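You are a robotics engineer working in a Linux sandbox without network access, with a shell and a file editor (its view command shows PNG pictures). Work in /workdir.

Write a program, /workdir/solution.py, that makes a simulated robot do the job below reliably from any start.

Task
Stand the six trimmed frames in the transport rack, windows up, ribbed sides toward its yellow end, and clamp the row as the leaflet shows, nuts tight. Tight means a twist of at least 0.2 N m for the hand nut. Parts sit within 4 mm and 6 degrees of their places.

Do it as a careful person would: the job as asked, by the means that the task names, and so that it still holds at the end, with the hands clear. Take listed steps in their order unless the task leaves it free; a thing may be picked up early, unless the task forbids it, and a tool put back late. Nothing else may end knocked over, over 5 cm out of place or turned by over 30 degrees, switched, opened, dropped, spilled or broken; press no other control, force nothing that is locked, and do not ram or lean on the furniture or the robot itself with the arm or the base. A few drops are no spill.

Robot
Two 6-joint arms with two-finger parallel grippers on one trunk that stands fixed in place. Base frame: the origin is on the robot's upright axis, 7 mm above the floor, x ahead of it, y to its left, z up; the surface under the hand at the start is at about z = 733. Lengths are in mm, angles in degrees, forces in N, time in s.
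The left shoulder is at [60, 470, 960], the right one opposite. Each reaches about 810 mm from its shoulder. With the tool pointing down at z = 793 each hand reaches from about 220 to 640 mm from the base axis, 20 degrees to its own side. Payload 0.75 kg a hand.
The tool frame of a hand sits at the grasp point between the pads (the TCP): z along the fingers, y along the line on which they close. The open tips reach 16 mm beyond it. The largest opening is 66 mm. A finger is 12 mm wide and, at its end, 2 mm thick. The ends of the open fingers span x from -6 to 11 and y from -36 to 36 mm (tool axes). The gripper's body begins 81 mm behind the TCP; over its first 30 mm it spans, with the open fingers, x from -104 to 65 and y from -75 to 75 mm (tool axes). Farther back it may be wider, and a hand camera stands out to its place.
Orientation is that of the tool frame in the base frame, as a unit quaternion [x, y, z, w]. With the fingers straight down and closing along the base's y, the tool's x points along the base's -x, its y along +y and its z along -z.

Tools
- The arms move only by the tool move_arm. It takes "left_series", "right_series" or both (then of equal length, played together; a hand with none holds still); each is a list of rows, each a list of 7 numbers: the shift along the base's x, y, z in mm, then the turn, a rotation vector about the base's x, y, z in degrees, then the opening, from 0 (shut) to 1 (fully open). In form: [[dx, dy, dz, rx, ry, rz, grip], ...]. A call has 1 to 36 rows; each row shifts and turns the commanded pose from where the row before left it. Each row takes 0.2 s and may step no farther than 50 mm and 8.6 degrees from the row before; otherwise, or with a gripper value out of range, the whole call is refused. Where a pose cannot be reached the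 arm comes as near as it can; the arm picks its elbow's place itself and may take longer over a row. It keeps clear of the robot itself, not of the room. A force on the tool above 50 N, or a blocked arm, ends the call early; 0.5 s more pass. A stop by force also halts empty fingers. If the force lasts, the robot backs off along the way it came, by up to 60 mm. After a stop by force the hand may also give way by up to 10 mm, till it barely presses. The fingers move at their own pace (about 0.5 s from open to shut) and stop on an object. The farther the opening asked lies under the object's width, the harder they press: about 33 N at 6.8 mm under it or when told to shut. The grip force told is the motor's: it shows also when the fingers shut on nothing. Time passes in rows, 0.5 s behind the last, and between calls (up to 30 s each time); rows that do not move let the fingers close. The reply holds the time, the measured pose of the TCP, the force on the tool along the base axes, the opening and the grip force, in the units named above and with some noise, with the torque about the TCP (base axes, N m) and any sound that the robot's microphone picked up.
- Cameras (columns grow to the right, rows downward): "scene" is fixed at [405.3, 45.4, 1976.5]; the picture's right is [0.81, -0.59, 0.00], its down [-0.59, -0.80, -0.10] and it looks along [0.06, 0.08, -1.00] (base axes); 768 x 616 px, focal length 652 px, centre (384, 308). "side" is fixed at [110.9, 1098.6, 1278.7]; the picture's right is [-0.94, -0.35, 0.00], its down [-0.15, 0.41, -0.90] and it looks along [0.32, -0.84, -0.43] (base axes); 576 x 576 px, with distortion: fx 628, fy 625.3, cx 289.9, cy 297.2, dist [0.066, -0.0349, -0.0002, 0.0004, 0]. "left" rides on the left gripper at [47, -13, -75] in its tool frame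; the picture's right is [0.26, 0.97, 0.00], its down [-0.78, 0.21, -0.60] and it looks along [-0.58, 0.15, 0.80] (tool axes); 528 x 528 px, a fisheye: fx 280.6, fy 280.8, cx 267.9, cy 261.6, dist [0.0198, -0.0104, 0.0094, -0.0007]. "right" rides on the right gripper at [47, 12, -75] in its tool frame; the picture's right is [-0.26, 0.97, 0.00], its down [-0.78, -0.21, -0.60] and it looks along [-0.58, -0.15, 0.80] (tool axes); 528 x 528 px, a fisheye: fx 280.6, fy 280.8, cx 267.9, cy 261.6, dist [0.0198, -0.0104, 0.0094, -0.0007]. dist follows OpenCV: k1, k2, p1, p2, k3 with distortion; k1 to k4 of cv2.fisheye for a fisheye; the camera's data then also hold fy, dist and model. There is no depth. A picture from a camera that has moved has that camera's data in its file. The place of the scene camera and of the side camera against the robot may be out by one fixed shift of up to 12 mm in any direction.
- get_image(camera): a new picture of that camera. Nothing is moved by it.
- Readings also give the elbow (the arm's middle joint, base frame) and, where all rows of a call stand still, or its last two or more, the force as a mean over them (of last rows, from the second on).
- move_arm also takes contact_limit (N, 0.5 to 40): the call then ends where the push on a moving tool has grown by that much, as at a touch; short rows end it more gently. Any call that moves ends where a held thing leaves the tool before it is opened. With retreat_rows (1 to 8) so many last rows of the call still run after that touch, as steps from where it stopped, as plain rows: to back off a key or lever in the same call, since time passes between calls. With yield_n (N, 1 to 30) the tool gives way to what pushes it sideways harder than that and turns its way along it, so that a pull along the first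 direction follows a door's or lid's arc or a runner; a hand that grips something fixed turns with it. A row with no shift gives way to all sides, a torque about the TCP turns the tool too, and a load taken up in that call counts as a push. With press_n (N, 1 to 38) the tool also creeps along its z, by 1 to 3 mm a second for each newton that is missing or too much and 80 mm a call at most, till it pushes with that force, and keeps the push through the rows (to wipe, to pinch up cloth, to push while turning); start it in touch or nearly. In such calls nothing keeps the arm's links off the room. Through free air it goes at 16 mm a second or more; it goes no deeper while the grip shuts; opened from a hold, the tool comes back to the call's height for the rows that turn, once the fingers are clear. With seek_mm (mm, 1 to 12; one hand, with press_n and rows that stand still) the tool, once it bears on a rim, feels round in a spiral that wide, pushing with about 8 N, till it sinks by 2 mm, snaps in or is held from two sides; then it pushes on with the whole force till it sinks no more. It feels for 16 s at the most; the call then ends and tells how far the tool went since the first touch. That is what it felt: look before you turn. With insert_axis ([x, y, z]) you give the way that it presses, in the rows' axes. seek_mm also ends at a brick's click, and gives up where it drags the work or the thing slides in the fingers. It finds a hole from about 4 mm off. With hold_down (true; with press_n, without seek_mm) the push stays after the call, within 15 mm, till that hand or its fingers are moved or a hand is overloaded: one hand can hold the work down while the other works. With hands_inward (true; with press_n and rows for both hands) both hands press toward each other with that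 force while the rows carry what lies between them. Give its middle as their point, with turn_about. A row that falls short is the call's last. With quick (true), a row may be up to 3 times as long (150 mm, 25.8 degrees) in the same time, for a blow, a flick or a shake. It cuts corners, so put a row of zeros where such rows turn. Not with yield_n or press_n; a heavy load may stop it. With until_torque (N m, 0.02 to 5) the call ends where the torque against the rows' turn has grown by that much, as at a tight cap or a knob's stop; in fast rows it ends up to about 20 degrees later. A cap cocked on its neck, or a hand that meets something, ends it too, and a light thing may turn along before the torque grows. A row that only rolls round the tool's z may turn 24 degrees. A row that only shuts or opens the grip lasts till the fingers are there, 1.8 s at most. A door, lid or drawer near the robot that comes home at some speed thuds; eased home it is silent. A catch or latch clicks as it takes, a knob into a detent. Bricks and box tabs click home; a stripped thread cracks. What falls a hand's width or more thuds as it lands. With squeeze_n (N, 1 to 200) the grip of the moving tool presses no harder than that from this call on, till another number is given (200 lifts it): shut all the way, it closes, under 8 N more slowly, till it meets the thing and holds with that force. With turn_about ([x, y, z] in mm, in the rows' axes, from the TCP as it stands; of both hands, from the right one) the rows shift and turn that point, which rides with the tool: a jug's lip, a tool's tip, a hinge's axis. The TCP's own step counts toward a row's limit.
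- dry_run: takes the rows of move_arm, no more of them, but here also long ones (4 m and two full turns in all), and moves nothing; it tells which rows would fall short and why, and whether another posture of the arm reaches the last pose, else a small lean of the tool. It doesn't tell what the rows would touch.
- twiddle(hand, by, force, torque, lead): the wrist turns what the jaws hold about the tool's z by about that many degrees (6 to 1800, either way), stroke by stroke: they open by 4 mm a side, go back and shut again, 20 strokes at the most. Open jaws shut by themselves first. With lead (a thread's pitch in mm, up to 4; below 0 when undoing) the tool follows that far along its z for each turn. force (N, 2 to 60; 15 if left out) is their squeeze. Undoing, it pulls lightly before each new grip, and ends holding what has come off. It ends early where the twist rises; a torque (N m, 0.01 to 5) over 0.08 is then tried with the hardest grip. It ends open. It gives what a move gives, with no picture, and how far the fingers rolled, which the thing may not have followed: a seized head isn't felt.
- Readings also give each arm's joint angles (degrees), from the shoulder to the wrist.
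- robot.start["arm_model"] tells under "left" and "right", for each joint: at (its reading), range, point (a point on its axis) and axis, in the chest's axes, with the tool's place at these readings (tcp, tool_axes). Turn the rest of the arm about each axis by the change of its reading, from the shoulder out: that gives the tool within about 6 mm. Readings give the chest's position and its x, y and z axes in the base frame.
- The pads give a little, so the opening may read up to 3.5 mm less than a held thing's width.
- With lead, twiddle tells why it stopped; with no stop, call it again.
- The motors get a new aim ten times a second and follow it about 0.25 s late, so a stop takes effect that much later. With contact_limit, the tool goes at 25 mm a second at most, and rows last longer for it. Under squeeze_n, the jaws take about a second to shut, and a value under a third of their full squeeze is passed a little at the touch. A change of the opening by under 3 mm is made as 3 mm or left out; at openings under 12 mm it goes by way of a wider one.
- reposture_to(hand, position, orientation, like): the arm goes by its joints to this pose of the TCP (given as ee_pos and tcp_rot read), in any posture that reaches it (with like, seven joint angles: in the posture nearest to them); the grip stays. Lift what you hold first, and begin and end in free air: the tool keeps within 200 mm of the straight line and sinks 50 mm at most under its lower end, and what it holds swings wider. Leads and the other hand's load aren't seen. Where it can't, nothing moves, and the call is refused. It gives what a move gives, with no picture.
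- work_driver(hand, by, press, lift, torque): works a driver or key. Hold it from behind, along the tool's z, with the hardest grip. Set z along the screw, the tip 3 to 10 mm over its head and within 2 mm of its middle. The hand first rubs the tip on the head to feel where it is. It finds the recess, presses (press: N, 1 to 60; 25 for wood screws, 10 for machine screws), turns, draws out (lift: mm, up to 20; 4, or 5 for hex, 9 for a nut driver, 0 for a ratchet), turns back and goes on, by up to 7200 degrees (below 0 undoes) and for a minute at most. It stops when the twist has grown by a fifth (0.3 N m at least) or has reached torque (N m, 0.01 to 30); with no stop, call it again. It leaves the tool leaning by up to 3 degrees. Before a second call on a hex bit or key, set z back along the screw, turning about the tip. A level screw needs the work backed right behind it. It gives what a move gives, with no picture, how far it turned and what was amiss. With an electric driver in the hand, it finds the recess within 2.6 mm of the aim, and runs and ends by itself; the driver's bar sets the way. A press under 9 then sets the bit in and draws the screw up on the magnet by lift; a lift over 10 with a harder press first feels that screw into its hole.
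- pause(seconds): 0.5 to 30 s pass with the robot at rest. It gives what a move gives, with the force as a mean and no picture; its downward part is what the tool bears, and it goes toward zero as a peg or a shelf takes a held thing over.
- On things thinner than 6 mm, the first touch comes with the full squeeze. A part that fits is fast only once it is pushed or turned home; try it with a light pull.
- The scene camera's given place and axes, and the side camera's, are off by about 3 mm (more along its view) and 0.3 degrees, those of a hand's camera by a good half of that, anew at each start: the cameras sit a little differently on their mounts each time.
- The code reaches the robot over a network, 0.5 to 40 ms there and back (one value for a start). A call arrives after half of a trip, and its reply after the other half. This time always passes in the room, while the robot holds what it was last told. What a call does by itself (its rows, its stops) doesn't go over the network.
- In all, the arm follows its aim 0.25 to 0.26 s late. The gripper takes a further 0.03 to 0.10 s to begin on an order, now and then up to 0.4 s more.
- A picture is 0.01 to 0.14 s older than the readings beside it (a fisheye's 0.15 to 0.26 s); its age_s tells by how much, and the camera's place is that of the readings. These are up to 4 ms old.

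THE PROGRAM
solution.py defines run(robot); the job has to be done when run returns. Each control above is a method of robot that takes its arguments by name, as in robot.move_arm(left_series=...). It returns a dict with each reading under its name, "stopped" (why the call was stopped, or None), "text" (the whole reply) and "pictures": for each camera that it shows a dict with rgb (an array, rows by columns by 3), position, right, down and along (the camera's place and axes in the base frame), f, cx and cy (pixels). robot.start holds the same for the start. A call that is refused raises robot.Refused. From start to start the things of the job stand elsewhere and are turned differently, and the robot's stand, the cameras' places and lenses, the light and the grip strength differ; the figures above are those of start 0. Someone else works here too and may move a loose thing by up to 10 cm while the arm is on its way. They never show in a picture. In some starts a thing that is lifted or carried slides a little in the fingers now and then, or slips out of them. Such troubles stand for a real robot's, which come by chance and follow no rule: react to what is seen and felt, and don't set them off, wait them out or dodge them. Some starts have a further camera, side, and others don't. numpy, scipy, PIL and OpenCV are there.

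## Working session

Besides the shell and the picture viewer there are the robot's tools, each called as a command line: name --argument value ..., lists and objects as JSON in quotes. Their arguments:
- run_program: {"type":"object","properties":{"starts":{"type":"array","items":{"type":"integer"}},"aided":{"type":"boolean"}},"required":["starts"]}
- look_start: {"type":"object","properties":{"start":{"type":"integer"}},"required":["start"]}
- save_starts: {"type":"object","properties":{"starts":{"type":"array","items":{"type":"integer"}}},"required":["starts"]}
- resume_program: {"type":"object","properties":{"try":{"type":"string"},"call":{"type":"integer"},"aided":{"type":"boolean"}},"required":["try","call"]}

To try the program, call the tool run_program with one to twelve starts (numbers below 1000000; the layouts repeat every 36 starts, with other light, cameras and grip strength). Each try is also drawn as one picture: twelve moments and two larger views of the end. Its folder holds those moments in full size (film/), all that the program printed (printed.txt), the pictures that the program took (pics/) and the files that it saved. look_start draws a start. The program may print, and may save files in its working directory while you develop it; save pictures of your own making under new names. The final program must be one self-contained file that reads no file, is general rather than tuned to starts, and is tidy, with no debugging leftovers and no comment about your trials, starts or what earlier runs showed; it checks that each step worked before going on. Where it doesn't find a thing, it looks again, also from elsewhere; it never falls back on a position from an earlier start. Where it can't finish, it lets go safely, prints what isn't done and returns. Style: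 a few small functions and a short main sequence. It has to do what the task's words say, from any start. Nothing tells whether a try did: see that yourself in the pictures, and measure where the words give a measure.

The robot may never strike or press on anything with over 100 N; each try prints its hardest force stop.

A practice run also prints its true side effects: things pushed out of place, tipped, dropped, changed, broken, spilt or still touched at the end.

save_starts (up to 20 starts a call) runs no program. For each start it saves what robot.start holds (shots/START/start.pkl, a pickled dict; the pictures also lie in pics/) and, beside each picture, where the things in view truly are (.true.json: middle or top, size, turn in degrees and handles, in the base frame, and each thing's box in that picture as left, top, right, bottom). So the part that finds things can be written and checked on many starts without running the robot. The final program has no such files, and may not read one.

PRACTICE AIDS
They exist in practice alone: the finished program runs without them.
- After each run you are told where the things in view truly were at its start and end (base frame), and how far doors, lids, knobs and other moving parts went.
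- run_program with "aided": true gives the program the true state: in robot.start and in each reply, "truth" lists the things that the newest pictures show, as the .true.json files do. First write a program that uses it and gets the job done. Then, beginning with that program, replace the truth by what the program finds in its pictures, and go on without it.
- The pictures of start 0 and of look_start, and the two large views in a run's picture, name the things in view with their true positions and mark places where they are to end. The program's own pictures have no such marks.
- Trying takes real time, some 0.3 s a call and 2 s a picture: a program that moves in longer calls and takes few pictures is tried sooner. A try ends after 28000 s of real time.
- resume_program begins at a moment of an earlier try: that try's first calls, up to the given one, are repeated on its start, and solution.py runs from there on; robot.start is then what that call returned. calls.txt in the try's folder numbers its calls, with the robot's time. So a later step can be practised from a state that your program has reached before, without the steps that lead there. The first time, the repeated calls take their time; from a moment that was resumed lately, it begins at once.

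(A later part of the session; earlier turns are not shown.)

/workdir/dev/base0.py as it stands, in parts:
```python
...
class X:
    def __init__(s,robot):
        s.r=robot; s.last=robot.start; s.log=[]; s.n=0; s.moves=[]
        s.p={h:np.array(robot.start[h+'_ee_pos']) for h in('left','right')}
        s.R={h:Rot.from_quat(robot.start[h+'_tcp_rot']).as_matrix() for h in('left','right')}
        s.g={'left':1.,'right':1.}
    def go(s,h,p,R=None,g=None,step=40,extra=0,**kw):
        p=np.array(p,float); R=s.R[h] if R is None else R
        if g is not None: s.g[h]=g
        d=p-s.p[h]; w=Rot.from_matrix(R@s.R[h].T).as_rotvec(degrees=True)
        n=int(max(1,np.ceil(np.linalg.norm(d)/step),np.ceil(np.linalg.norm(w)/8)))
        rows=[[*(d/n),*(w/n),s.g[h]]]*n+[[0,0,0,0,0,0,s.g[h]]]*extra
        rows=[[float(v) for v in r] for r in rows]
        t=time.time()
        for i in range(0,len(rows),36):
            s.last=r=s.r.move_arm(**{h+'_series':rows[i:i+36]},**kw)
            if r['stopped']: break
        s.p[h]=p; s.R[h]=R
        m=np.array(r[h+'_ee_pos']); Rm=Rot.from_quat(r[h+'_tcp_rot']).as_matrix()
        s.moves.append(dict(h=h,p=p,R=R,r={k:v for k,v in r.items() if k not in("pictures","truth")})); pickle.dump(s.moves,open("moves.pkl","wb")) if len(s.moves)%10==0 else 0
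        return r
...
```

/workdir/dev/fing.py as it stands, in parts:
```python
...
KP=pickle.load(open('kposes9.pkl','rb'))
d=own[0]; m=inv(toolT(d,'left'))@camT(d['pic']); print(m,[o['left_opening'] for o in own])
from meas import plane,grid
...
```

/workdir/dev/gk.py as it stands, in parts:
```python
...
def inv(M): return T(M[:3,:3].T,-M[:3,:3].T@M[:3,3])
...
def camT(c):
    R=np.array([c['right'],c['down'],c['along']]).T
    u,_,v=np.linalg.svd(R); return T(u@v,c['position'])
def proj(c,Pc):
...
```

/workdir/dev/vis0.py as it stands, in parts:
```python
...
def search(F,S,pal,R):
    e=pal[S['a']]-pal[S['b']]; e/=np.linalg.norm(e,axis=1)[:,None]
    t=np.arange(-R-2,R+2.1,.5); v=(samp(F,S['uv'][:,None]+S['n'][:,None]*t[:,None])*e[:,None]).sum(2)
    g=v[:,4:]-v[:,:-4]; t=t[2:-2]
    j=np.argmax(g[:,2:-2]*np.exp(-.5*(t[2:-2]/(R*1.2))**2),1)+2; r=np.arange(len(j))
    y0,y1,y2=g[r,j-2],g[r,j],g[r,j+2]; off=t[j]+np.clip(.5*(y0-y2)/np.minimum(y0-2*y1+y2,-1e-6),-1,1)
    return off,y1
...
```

View /workdir/dev/m.png

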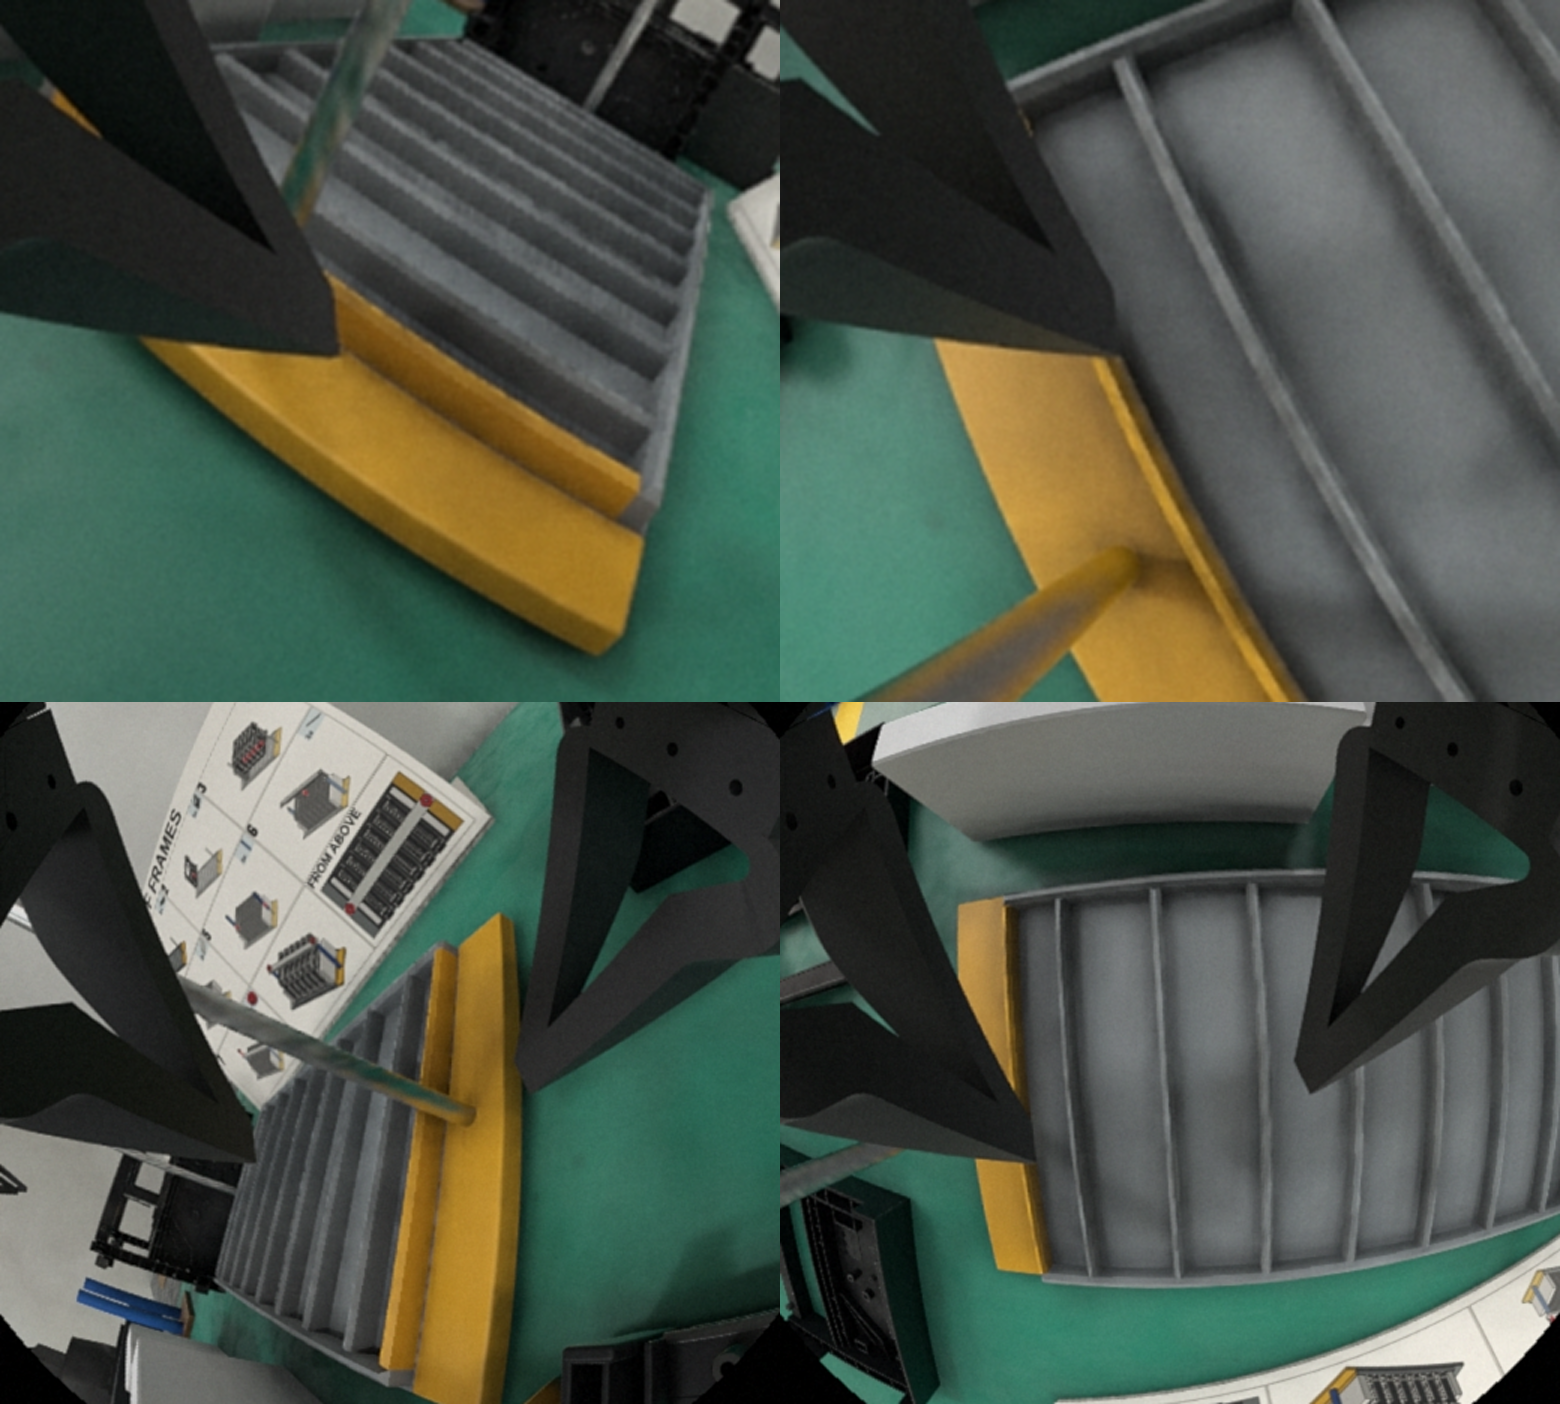

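```bash
mkdir -p /workdir/src; cd /workdir/src; cat > 1_geo.py <<'E'
"""Stands six frames in the transport rack and clamps the row with pads, tubes, bar and nuts.

One Kalman filter fits edge models of the things to the pictures; it also calibrates the arms.
Grasps, stopovers and paths are searched against the same models. Units: mm and degrees.
"""
import itertools

import cv2
import numpy as np
from numpy.linalg import inv, norm
from scipy.spatial import Delaunay, cKDTree
from scipy.spatial.transform import Rotation

X, Y, Z = np.eye(3)
RNG = np.random.default_rng(0)


class Trouble(Exception):
    """A step did not work."""


# ---------------------------------------------------------------- poses (4 x 4, also in stacks)

def pose(place=(0, 0, 0), spin=(0, 0, 0)):
    place, spin = np.broadcast_arrays(place, np.radians(spin))
    M = np.zeros(place.shape[:-1] + (4, 4))
    M[..., :3, :3] = Rotation.from_rotvec(spin.reshape(-1, 3).copy()).as_matrix().reshape(spin.shape + (3,))
    M[..., :3, 3], M[..., 3, 3] = place, 1
    return M


def turn(axis, angle):
    return pose(spin=np.multiply.outer(angle, axis))


def place_of(M):
    return M[..., :3, 3]


def spin_of(M):
    return Rotation.from_matrix(M[..., :3, :3]).as_rotvec(degrees=True)


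def apply(M, points):
    return points @ np.swapaxes(M[..., :3, :3], -1, -2) + M[..., None, :3, 3]


def unit(v):
    return v / (norm(v, axis=-1, keepdims=True) + 1e-12)


def gap(A, B):
    """Distance and angle between two poses."""
    return norm(place_of(A - B), axis=-1), norm(spin_of(inv(A) @ B), axis=-1)


def line(A, B, step=10):
    """Poses on the straight way from A to B, without A."""
    D, (length, angle) = inv(A) @ B, gap(A, B)
    share = np.linspace(0, 1, 2 + int((length + 2 * angle) / step))[1:, None]
    return A @ pose(share * place_of(D), share * spin_of(D))


def grid(*axes):
    return np.stack(np.meshgrid(*axes, indexing="ij"), -1).reshape(-1, len(axes))


E
cat > 2_shapes.py <<'E'
# ---------------------------------------------------------------- shapes of the things

WALL, TABLE, BLACK, WHITE, GREY, YELLOW, RED, BLUE, WOOD, STEEL = range(10)
COLOURS = np.array([(190, 190, 190), (40, 115, 105), (22, 22, 22), (220, 220, 220), (125, 125, 125),
                    (200, 160, 20), (180, 45, 35), (30, 60, 150), (150, 100, 50), (150, 150, 150)], float)


def box(paint, x, y, z):
    """A part with these ranges; a single number is a half width."""
    return paint, False, *np.transpose([(-r, r) if np.isscalar(r) else sorted(r) for r in (x, y, z)])


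def rod(paint, radius, z, x=0):
    return paint, True, *box(paint, (x - radius, x + radius), radius, z)[2:]


def mirrored(part, axis=X):
    paint, is_rod, low, high = part
    return [part, (paint, is_rod, np.where(axis, -high, low), np.where(axis, -low, high))]


def skin(low, high, step):
    """Points on the faces of the unit cube, about a step apart on a box of this size."""
    cube = grid(*[np.linspace(0, 1, 2 + int(abs(size) / step)) for size in high - low])
    return cube[(abs(cube - .5) > .499).any(1)]


class Shape:
    """Painted boxes and upright cylinders."""

    def __init__(self, *parts):
        self.parts = parts
        self.paint, self.rods, low, high = map(np.array, zip(*parts))
        self.mid, self.half = (low + high) / 2, (high - low) / 2
        self.low, self.high = low.min(0), high.max(0)
        self.corners = grid(*zip(self.low, self.high))

    def surface(self, step):
        points = []
        for mid, half, is_rod in zip(self.mid, self.half, self.rods):
            cube = 2 * skin(-half, half, step) - 1
            if is_rod:
                cube[:, :2] /= np.maximum(1, norm(cube[:, :2], axis=1))[:, None]
            points.append(mid + half * cube)
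        return np.vstack(points)

    def distance(self, points):
        """Signed distance of each point; beyond 45 mm only a lower bound."""
        result = norm(points - np.clip(points, self.low, self.high), axis=1)
        near = result < 45
        offset = abs(points[near, None] - self.mid)
        excess = offset - self.half
        excess[:, self.rods, 0] = norm(offset[:, self.rods, :2], axis=2) - self.half[self.rods, 0]
        excess[:, self.rods, 1] = -99
        result[near] = (norm(np.maximum(excess, 0), axis=2) + np.minimum(excess.max(2), 0)).min(1)
        return result

    def hit(self, eye, rays):
        """Depth and paint where rays from the eye first meet the shape."""
        depth, paint = np.full(len(rays), np.inf), np.zeros(len(rays), int)
        a, b = (self.low - eye) / (rays + 1e-12), (self.high - eye) / (rays + 1e-12)
        some = np.minimum(a, b).max(1) < np.maximum(a, b).min(1)
        rays = rays[some] + 1e-12
        centre, reach = (self.mid - eye) / rays[:, None], self.half / abs(rays[:, None])
        to_axis, flat = (self.mid - eye)[self.rods, :2], (rays[:, :2] ** 2).sum(1, keepdims=True)
        nearest = rays[:, :2] @ to_axis.T / flat
        chord = nearest ** 2 - ((to_axis ** 2).sum(1) - self.half[self.rods, 0] ** 2) / flat
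        centre[:, self.rods, :2], reach[:, self.rods, :2] = nearest[..., None], np.sqrt(chord.clip(0))[..., None]
        enter, leave = (centre - reach).max(2), (centre + reach).min(2)
        enter[(enter >= leave) | (enter < 0)] = np.inf
        depth[some], paint[some] = enter.min(1), self.paint[enter.argmin(1)]
        return depth, paint

    def edges(self, eye, step):
        """Points and directions along the edges and outlines."""
        ends = []
        for mid, half, is_rod in zip(self.mid, self.half, self.rods):
            if is_rod:
                x, y = (eye - mid)[:2]
                graze = np.arctan2(y, x) + np.array([-1, 1]) * np.arccos(min(1, half[0] / np.hypot(x, y)))
                pairs = [[(np.cos(a), np.sin(a), z) for z in (-1, 1)] for a in graze]
                pairs += [[(np.cos(a + d), np.sin(a + d), z) for d in (0, .01)]
                          for a in np.arange(0, 6.28, min(.5, step / half[0])) for z in (-1, 1)]
            else:
                pairs = [[np.roll((t, u, v), k) for t in (-1, 1)]
                         for k in range(3) if half[k] > step / 2 for u in (-1, 1) for v in (-1, 1)]
            ends += list(mid + half * np.reshape(pairs, (-1, 2, 3)))
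        first, last = np.swapaxes(ends, 0, 1)
        count = np.maximum(1, norm(last - first, axis=1) // step).astype(int)
        share = np.concatenate([(np.arange(n) + .5) / n for n in count])
        first, way = np.repeat(first, count, 0), np.repeat(last - first, count, 0)
        return first + way * share[:, None], unit(way)


FLOOR, WALLS, STUD_X, STUD_TOP = 12, 24, 168, 190
SHAPES = {
    "rack": Shape(box(GREY, (-185, 154), 98, (0, FLOOR)), box(YELLOW, (154, 185), 98, (0, FLOOR)),
                  box(YELLOW, (149.5, 153), 91, (FLOOR, WALLS)), box(GREY, (-153, -149.5), 91, (FLOOR, WALLS)),
                  *mirrored(box(GREY, 153, (91, 94.5), (FLOOR, WALLS)), Y),
                  *[box(GREY, (x - 1.5, x + 1.5), 91, (FLOOR, WALLS)) for x in range(-126, 127, 42)],
                  *mirrored(rod(STEEL, 4, (FLOOR, STUD_TOP), STUD_X))),
    "frame": Shape(box(BLACK, 88, (-75, -73), 18), box(BLACK, 88, (-73, 12.5), (-18, 6)),
                   box(BLACK, 77, (60.5, 75), (-18, -2)),
                   box(BLACK, (-102, -88), (53, 65), (-13, 12)), box(BLACK, (-95, -88), (-60, -45), (-13, 1)),
                   *mirrored(box(BLACK, (75, 88), (12.5, 61), (-18, 6))),
                   *mirrored(box(BLACK, (77, 88), (61, 75), (-18, 15))),
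                   *mirrored(box(BLACK, (86, 88), (-73, -57), 18)),
                   *mirrored(box(BLACK, (86, 88), (25, 40), (6, 18)))),
    "pad": Shape(box(WHITE, 10, 88, 45)),
    "tube": Shape(rod(BLUE, 10, 78)),
    "bar": Shape(box(WHITE, 185, 15, (0, 8)), box(BLACK, 130, 12, (-8, 0)),
                 *mirrored(rod(BLACK, 4.7, (7.9, 8.02), STUD_X))),
    "nut": Shape(rod(RED, 15, 8), rod(BLACK, 4.2, 8.02)),
    "board": Shape(box(WOOD, 55, 35, (0, 10)), *mirrored(rod(STEEL, 4, (10, 40), 30))),
    "leaflet": Shape(box(WHITE, 210, 148, (-6, 0))),
    "table": Shape(box(TABLE, (120, 950), 800, (-40, 0))),
    "platform": Shape(box(BLACK, (-300, 182), 615, (700, 845)),
                      *mirrored(box(BLACK, (-10, 130), (400, 540), (845, 930)), Y)),
}


E
cat > 3_arm.py <<'E'
# ---------------------------------------------------------------- arms

ELBOW, FOREARM, HAND = np.array([59.55, 0, 300]), 300, 199.7
JOINT_LOW, JOINT_HIGH = np.array([-100, -70, 29, -162, 16, -163]), np.array([110, 65, 160, 162, 118, 163])
MOUNTS = {"left": pose((46.18, -13.83, -74.85), (-31.16, -23.94, 72.45)),
          "right": pose((46.74, 12.96, -75.0), (-25.66, -33.36, 100.8))}


def wedge(front, back, step):
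    """Points on a block that tapers between two rectangles (x0, x1, y0, y1, z)."""
    u, v, w = skin(np.array([*back[0:3:2], back[4]]), np.array([*back[1:4:2], front[4]]), step).T
    x0, x1, y0, y1, z = np.outer(front, 1 - w) + np.outer(back, w)
    return np.c_[x0 + u * (x1 - x0), y0 + v * (y1 - y0), z]


FINGER = [wedge((-6, 6, 0, 2, 16), (-14, 10, 1, 13, -8), 5), wedge((-14, 10, 1, 13, -8), (-22, 15, 4, 25, -32), 9),
          wedge((-22, 22, 4, 28, -33), (-30, 29, 5, 31, -47), 12), wedge((-30, 29, 5, 31, -47), (-27, 25, 6, 27, -72), 14)]
PALM = [wedge((-24, 24, -75, 75, -73), (-24, 24, -75, 75, -102), 13),
        wedge((-30, 30, -32, 32, -102), (-30, 30, -32, 32, -225), 18),
        wedge((-106, -30, -24, 24, -85), (-110, -30, -24, 24, -145), 14)]
CAMERA = wedge((-16, 16, -16, 16, -1), (-16, 16, -16, 16, -28), 11)
LIMBS = [wedge((-25, 25, -30, 30, 60), (-25, 90, -35, 35, 325), 30), wedge((-22, 22, -32, 32, 0), (-22, 22, -32, 32, 300), 22)]


class Arm:
    """Kinematics and motion. Joint angles are true ones unless they are called read."""

    def __init__(self, world, name):
        self.world, self.name, self.side = world, name, -1 if name == "left" else 1
        self.shoulder, self.mount = np.array([60, -470 * self.side, 960]), MOUNTS[name]
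        self.joint_error = world.unknowns([.7, .7, .7, 2.5, 2.5, 2.5])
        self.mount_error = world.unknowns([2, 2, 2.5, .2, .2, .2])
        self.lag, self.friction, self.heading = np.zeros(6), np.ones(6), np.zeros(6)
        self.held, self.jaws = None, 66
        self.note(world.robot.start)
        self.command, self.wanted = self.fk(self.read), self.read

    def links(self, q):
        q1, q2, q3, q4, q5, q6 = np.moveaxis(q, -1, 0)
        upper = pose(self.shoulder) @ turn(Z, self.side * q1) @ turn(Y, q2)
        fore = upper @ pose(ELBOW) @ turn(Y, q3) @ turn(Z, self.side * q4)
        return upper, fore, fore @ pose(FOREARM * Z) @ turn(Y, q5) @ turn(Z, self.side * q6) @ pose(HAND * Z)

    def fk(self, q):
        return self.links(q)[2]

    def ik(self, M):
        x, y, z = np.moveaxis(place_of(M) - HAND * M[..., :3, 2] - self.shoulder, -1, 0)
        upper, crank = norm(ELBOW), np.arctan2(ELBOW[0], ELBOW[2])
        bend = np.arccos(np.clip((x * x + y * y + z * z - upper ** 2 - FOREARM ** 2) / (2 * upper * FOREARM), -1, 1))
        lean = np.arctan2(np.hypot(x, y), z) - np.arctan2(FOREARM * np.sin(bend), upper + FOREARM * np.cos(bend))
        W = turn(Y, -np.degrees(lean + bend)) @ turn(Z, -np.degrees(np.arctan2(y, x))) @ M
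        angles = (np.arctan2(y, x), lean - crank, bend + crank, np.arctan2(W[..., 1, 2], W[..., 0, 2]),
                  np.arccos(W[..., 2, 2].clip(-1, 1)), np.arctan2(W[..., 2, 1], -W[..., 2, 0]))
        return np.degrees(np.stack(angles, -1)) * [self.side, 1, 1, self.side, 1, self.side]

    @property
    def offsets(self):
        return self.world.state[self.joint_error]

    @property
    def q(self):
        return self.read + self.offsets

    @property
    def tool(self):
        return self.fk(self.q)

    @property
    def other(self):
        return next(arm for arm in self.world.arms if arm is not self)

    def frame(self, state):
        return self.fk(self.read + state[..., self.joint_error])

    def blocks(self, q, opening):
        """The arm as convex clouds of points: fingers first, the upper arm last."""
        upper, fore, tool = self.links(q)
        hand = [(part + Y * opening / 2) * (1, s, 1) for part in FINGER for s in (-1, 1)]
        hand += PALM + [apply(self.mount, CAMERA)]
        return [apply(tool, part) for part in hand] + [apply(fore, LIMBS[1]), apply(upper, LIMBS[0])]

    def note(self, reply):
        spin = Rotation.from_quat(reply[self.name + "_tcp_rot"]).as_rotvec(degrees=True)
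        self.read = self.ik(pose(reply[self.name + "_ee_pos"], spin))
        self.opening, self.torque = reply[self.name + "_opening"], np.array(reply[self.name + "_ft_torque"])

    def softness(self, read):
        """How far each joint sags under the arm's weight, and how far it trails by friction."""
        upper, fore, tool = self.links(read + np.vstack([np.zeros(6), np.eye(6)]) * .01)
        height = place_of(fore)[:, 2] / 300 + .65 * fore[:, 2, 2] + .167 * tool[:, 2, 2]
        load = (height[0] - height[1:]) / np.radians(.01)
        band = np.array([.16, .55 + .44 * abs(load[1]), .36, .14, .2, .15]) * self.friction
        return load * [0, 1.05, .6, 2.7, 1.2, 0] + self.lag, band

    def rows_to(self, read, heading):
        """Rows that bring the joints to these angles when they come from this side."""
        sag, band = self.softness(read)
        aim = self.fk(read - sag + band * heading)
        step = np.r_[place_of(aim - self.command), spin_of(aim @ inv(self.command))]
        count = 1 + int(max(norm(step[:3]) / 48, norm(step[3:]) / 8.3))
        step = np.r_[(step[:3] / count).round(1), (step[3:] / count).round(2)]
        origin = place_of(self.command)
        self.command = pose(origin + count * step[:3], count * step[3:]) @ pose(-origin) @ self.command
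        self.wanted, self.heading = read, heading
        return [[*step.tolist(), self.jaws / 66]] * count

    def still(self, count):
        return [[0, 0, 0, 0, 0, 0, self.jaws / 66]] * count

    def play(self, rows, **options):
        for first in range(0, len(rows), 36):
            reply = self.world.robot.move_arm(**{self.name + "_series": rows[first:first + 36]}, **options)
            self.note(reply)
            if reply["stopped"]:
                self.resync()
                raise Trouble(f"the {self.name} arm was stopped: {reply['stopped']}")

    def resync(self):
        """Make the commanded pose known, with the arm resting where it is."""
        read = self.read - self.softness(self.read)[0]
        self.command = self.fk(read)
        self.note(self.world.robot.reposture_to(
            hand=self.name, position=place_of(self.command).tolist(), like=np.insert(read, 2, 0).tolist(),
            orientation=Rotation.from_matrix(self.command[:3, :3]).as_quat().tolist()))
        self.wanted, self.heading = self.read, np.zeros(6)

    def follow(self, path, pace):
        """Go through these joint angles at so many mm a row, taking up the joints' slack first."""
        rows = []
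        for goal in np.array(path) - self.offsets:
            start = self.wanted
            heading = np.sign(goal - start) * (abs(goal - start) > .02)
            if (heading != self.heading).any():
                rows += self.rows_to(start, heading)
            count = 1 + int(norm((goal - start) * [10, 10, 7, 5, 5, 4]) / pace)
            for read in np.linspace(start, goal, count + 1)[1:]:
                rows += self.rows_to(read, heading)
        self.play(rows + self.still(1))

    def glide(self, M, pace=12):
        """Move the tool straight to M."""
        path = self.ik(line(self.fk(self.wanted + self.offsets), M))
        if not in_reach(path, slack=4).all():
            raise Trouble(f"the {self.name} arm does not reach that far")
        self.follow(path, pace)

    def learn(self):
        """In free air: take what the last move fell short by into account."""
        self.lag = np.clip(self.lag + .7 * (self.read - self.wanted) * abs(self.heading), -1.5, 1.5)
        self.wanted = self.read

    def settle(self, M, points=np.zeros((1, 3)), within=.8):
        """In free air: creep up to M until these points of the tool are where they belong."""
        for attempt in range(8):
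            self.glide(M)
            self.learn()
            if norm((apply(self.tool, points) - apply(M, points)) * (1, 1, .5), axis=1).max() < within + .1 * attempt:
                break

    def grip(self, opening, **options):
        """Relax the joints, then move the fingers."""
        rows = self.rows_to(self.read, np.zeros(6))
        self.jaws = float(opening)
        self.play(rows + self.still(4), **options)
        self.wanted = self.read


def in_reach(q, slack=0):
    return ((q > JOINT_LOW - slack) & (q < JOINT_HIGH + slack)).all(-1)


E
cat > 4_vision.py <<'E'
# ---------------------------------------------------------------- what is believed, and pictures

JITTER = np.array([.3, .3, .3, .08, .08, .08])


class World:
    """The robot, the things, and a Gaussian belief about everything that is not known exactly."""

    def __init__(self, robot):
        self.robot, self.things, self.colours = robot, [], COLOURS.copy()
        self.state, self.cov = np.zeros(0), np.zeros((0, 0))
        self.height = self.unknowns([10])
        self.scene_error = self.unknowns([6, 6, 8, .3, .3, .3])
        self.jitter = self.unknowns(JITTER)
        self.arms = [Arm(self, "left"), Arm(self, "right")]

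    def unknowns(self, sigma):
        index = len(self.state) + np.arange(len(sigma))
        self.state, self.cov = np.pad(self.state, (0, len(sigma))), np.pad(self.cov, (0, len(sigma)))
        self.reset(index, sigma)
        return index

    def reset(self, index, sigma):
        self.state[index] = self.cov[index] = self.cov[:, index] = 0
        self.loosen(index, sigma)

    def loosen(self, index, sigma):
        self.cov[index, index] += np.square(sigma) + 1e-8

    def frame(self, state):
        """The table top."""
        return pose((740 + state[..., self.height]) * Z)

    @property
    def table(self):
        return self.frame(self.state)

    def all(self, kind):
        return [thing for thing in self.things if thing.kind == kind]

    def solids(self, without=None):
        fixed = [(SHAPES["table"], self.table), (SHAPES["platform"], pose())]
        return fixed + [(thing.shape, thing.pose) for thing in self.things if thing is not without]


class Thing:
    """A rigid thing that rests on the table or rides in a hand."""

    def __init__(self, world, kind, M, sigma):
        self.world, self.kind, self.shape = world, kind, SHAPES[kind]
        self.points, self.error, self.seat = self.shape.surface(9), world.unknowns(sigma), None
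        self.put(M, world, sigma)
        world.things.append(self)

    def put(self, M, carrier, sigma):
        self.carrier, self.local = carrier, inv(carrier.frame(self.world.state)) @ M
        self.freedom = np.sign(sigma)
        self.world.reset(self.error, sigma)

    def doubt(self, shift, angle):
        self.world.loosen(self.error, self.freedom * np.repeat([shift, angle], 3))

    def frame(self, state):
        error, origin = state[..., self.error], place_of(self.local)
        return self.carrier.frame(state) @ pose(origin + error[..., :3], error[..., 3:]) @ pose(-origin) @ self.local

    @property
    def pose(self):
        return self.frame(self.world.state)


class Shot:
    """A picture with its lens and the arms' postures."""

    def __init__(self, world, arm=None):
        name = arm.name if arm else "scene"
        data = world.robot.get_image(camera=name)["pictures"][name]
        self.world, self.arm, self.rgb = world, arm, np.float32(data["rgb"])
        self.focal, self.centre = np.array([data["f"], data.get("fy", data["f"])]), np.array([data["cx"], data["cy"]])
        self.bulge = [*data["dist"][::-1], 1] if arm else None
        self.told = pose(data["position"], spin_of(np.transpose([data["right"], data["down"], data["along"]])))
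        self.postures = {one: (one.read, one.opening) for one in world.arms}

    def frame(self, state):
        if self.arm:
            error = state[..., self.arm.mount_error]
            nominal = self.arm.fk(self.postures[self.arm][0] + state[..., self.arm.joint_error]) @ self.arm.mount
        else:
            error, nominal = state[..., self.world.scene_error], self.told
        error = error + state[..., self.world.jitter]
        return nominal @ pose(error[..., :3], error[..., 3:])

    @property
    def pose(self):
        return self.frame(self.world.state)

    def project(self, points):
        """Pixels of points in the camera's frame."""
        radius = np.hypot(points[..., 0], points[..., 1]) + 1e-9
        angle = np.arctan2(radius, points[..., 2]).clip(0, 1.5)
        size = angle * np.polyval(self.bulge, angle ** 2) if self.arm else np.tan(angle)
        return self.centre + self.focal * points[..., :2] * (size / radius)[..., None]

    def pixels(self, points):
        return self.project(apply(inv(self.pose), points))

    def clear_view(self):
        """1 where neither an arm nor the rim of the lens is in the way."""
        mask = np.full(self.rgb.shape[:2], not self.arm, np.uint8)
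        cv2.circle(mask, self.centre.astype(int).tolist(), 295, 1, -1)
        for arm, (read, opening) in self.postures.items():
            for block in arm.blocks(read + arm.offsets, opening):
                local = apply(inv(self.pose), block)
                local = local[unit(local)[:, 2] > .15]
                if len(local):
                    cv2.fillConvexPoly(mask, cv2.convexHull(np.int32(self.project(local))), 0)
        return cv2.erode(mask, np.ones((11, 11)), borderValue=0)


def lookup(image, pixels):
    flat = np.float32(pixels).reshape(-1, 2)
    rows = np.pad(flat, ((0, 512 - len(flat) % 512), (0, 0))).reshape(-1, 512, 2)
    values = cv2.remap(image, rows, None, cv2.INTER_LINEAR).reshape(-1, *image.shape[2:])
    return values[:len(flat)].reshape(pixels.shape[:-1] + image.shape[2:])


def first_hit(solids, eye, points):
    """Depth and paint of what is seen from the eye toward each point."""
    rays = unit(points - eye)
    depth, paint = np.full(len(rays), 1e5), np.full(len(rays), WALL)
    for shape, M in solids:
        new_depth, new_paint = shape.hit((eye - place_of(M)) @ M[:3, :3], rays @ M[:3, :3])
        depth, paint = np.minimum(depth, new_depth), np.where(new_depth < depth, new_paint, paint)
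    return depth, paint


def visible_edges(thing, eye, solids):
    """Edge points of a thing that lie between two paints: places, sideways steps, both paints."""
    M = thing.pose
    local_eye = (eye - place_of(M)) @ M[:3, :3]
    points, along = thing.shape.edges(local_eye, np.clip(norm(local_eye) / 55, 2, 7))
    distance = norm(points - local_eye, axis=1)
    aside = np.cross(along, unit(points - local_eye))
    steep, aside = norm(aside, axis=1) > .2, unit(aside) * (distance[:, None] / 280).clip(0, 2)
    probes = apply(M, np.vstack([points, points + aside, points - aside]))
    depth, paint = (v.reshape(3, -1) for v in first_hit(solids, eye, probes))
    keep = steep & (depth[0] > distance - .5) & (paint[1] != paint[2])
    return points[keep], aside[keep], paint[1:, keep]


class Outline:
    """The edges of one thing as one picture should show them."""

    def __init__(self, shot, thing, mask, solids):
        world, self.shot, self.thing = shot.world, shot, thing
        points, aside, paints = visible_edges(thing, place_of(shot.pose), solids)
        here, beside = (shot.pixels(apply(thing.pose, p)) for p in (points, points + aside))
        keep = lookup(mask, here) > 0
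        self.points, self.normals, self.paints = points[keep], unit(beside - here)[keep], paints[:, keep]
        a, b = world.colours[self.paints]
        self.contrast = unit(unit(a) - unit(b) + (a - b) / norm(a + b, axis=1, keepdims=True))
        self.shiny = (self.paints == STEEL).any(0)
        camera = np.r_[shot.arm.joint_error, shot.arm.mount_error] if shot.arm else world.scene_error
        carrier = world.height if thing.carrier is world else thing.carrier.joint_error
        self.index = np.unique(np.r_[camera, carrier, thing.error, world.jitter])

    def pixels(self, state):
        return self.shot.project(apply(inv(self.shot.frame(state)) @ self.thing.frame(state), self.points))

    def slopes(self, state):
        """How far each edge moves across itself, in pixels, per unit of each unknown."""
        result = np.zeros((len(self.points), len(state)))
        moved = self.pixels(state + .01 * np.eye(len(state))[self.index]) - self.pixels(state)
        result[:, self.index] = (moved * self.normals).sum(2).T / .01
        return result

    def strength(self, image, pixels, width):
        step = lookup(image, pixels + width * self.normals) - lookup(image, pixels - width * self.normals)
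        return np.where(self.shiny, .6 * norm(step, axis=-1), (step * self.contrast).sum(-1))

    def match(self, image, state, reach):
        """For each edge point: how far off the picture's edge lies, and whether there is one."""
        shifts = np.arange(-reach - 1, reach + 1.1, .5)
        profile = self.strength(image, self.pixels(state) + shifts[:, None, None] * self.normals, 1)
        peaks = profile[2:-2] * (profile[2:-2] >= np.maximum(profile[1:-3], profile[3:-1]))
        best = (peaks * np.exp(-.5 * (shifts[2:-2, None] / reach) ** 2)).argmax(0) + 2
        before, peak, after = (profile[best + d, np.arange(len(best))] for d in (-2, 0, 2))
        return shifts[best] + np.clip(.5 * (after - before) / (2 * peak - before - after).clip(1e-6), -.5, .5), peaks.max(0) > 6

    def hunt(self):
        """Shift the belief to where the blurred picture fits best, by a narrowing random search."""
        world, index = self.shot.world, self.index
        slopes = self.slopes(world.state)
        spread = np.sqrt(((slopes @ world.cov) * slopes).sum(1).mean())
        root = world.cov[:, index] @ inv(np.linalg.cholesky(world.cov[np.ix_(index, index)])).T
        best, scale = np.zeros((1, len(index))), 1.2
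        while scale * spread > 1:
            blur = np.clip(scale * spread / 3, 1, 6)
            draws = best[RNG.integers(len(best), size=1500)] + scale * RNG.normal(size=(1500, len(index)))
            draws = np.vstack([best, draws])
            image = cv2.GaussianBlur(self.shot.rgb, (0, 0), blur)
            fit = np.tanh(self.strength(image, self.pixels(world.state + draws @ root.T), blur) / 40).mean(1)
            best, scale = draws[np.argsort(.001 * (draws ** 2).sum(1) - fit)[:12]], scale * .55
        world.state = world.state + root @ best[0]


def outlines_of(shot, things):
    mask, solids = shot.clear_view(), shot.world.solids()
    return [o for o in (Outline(shot, thing, mask, solids) for thing in things) if len(o.points) >= 10]


def fit_edges(world, outlines, image, prior, reach):
    """One robust Kalman step from the prior; returns the covariance that goes with it."""
    slopes = np.vstack([o.slopes(world.state) for o in outlines])
    miss, found = np.hstack([o.match(image, world.state, reach) for o in outlines])
    trust = found * np.concatenate([np.full(len(o.points), 1 / (.5 + len(o.points) / 120)) for o in outlines])
    target, left = miss + slopes @ (world.state - prior), miss
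    for _ in range(5):
        weighted = slopes.T * trust / (1 + (3 * left / reach) ** 2)
        cov = np.linalg.solve(np.eye(len(prior)) + world.cov @ weighted @ slopes, world.cov)
        step = cov @ weighted @ target
        left = target - slopes @ step
    world.state = prior + step
    return (cov + cov.T) / 2


def absorb(shot, *focus):
    """Improve the belief by a picture; returns for each thing in view the share of edges that fit."""
    world = shot.world
    world.reset(world.jitter, JITTER)
    for thing in world.things:
        thing.doubt(.12, .04)
    prior, image = world.state.copy(), cv2.GaussianBlur(shot.rgb, (0, 0), .7)
    for thing in focus:
        for outline in outlines_of(shot, [thing]):
            outline.hunt()
    fits, outlines, cov = {}, outlines_of(shot, world.things), world.cov
    for reach in (5, 3, 2, 2):
        if not outlines:
            world.state, cov = prior, world.cov
            break
        cov = fit_edges(world, outlines, image, prior, reach)
        if reach == 5:
            outlines = outlines_of(shot, world.things)
            continue
        for outline in outlines:
            miss, found = outline.match(image, world.state, 4)
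            fits[outline.thing] = np.mean(found & (abs(miss) < 1.3))
        outlines = [outline for outline in outlines if fits[outline.thing] > .35]
    world.cov = cov
    return fits


E
```

```text
(no output)
```

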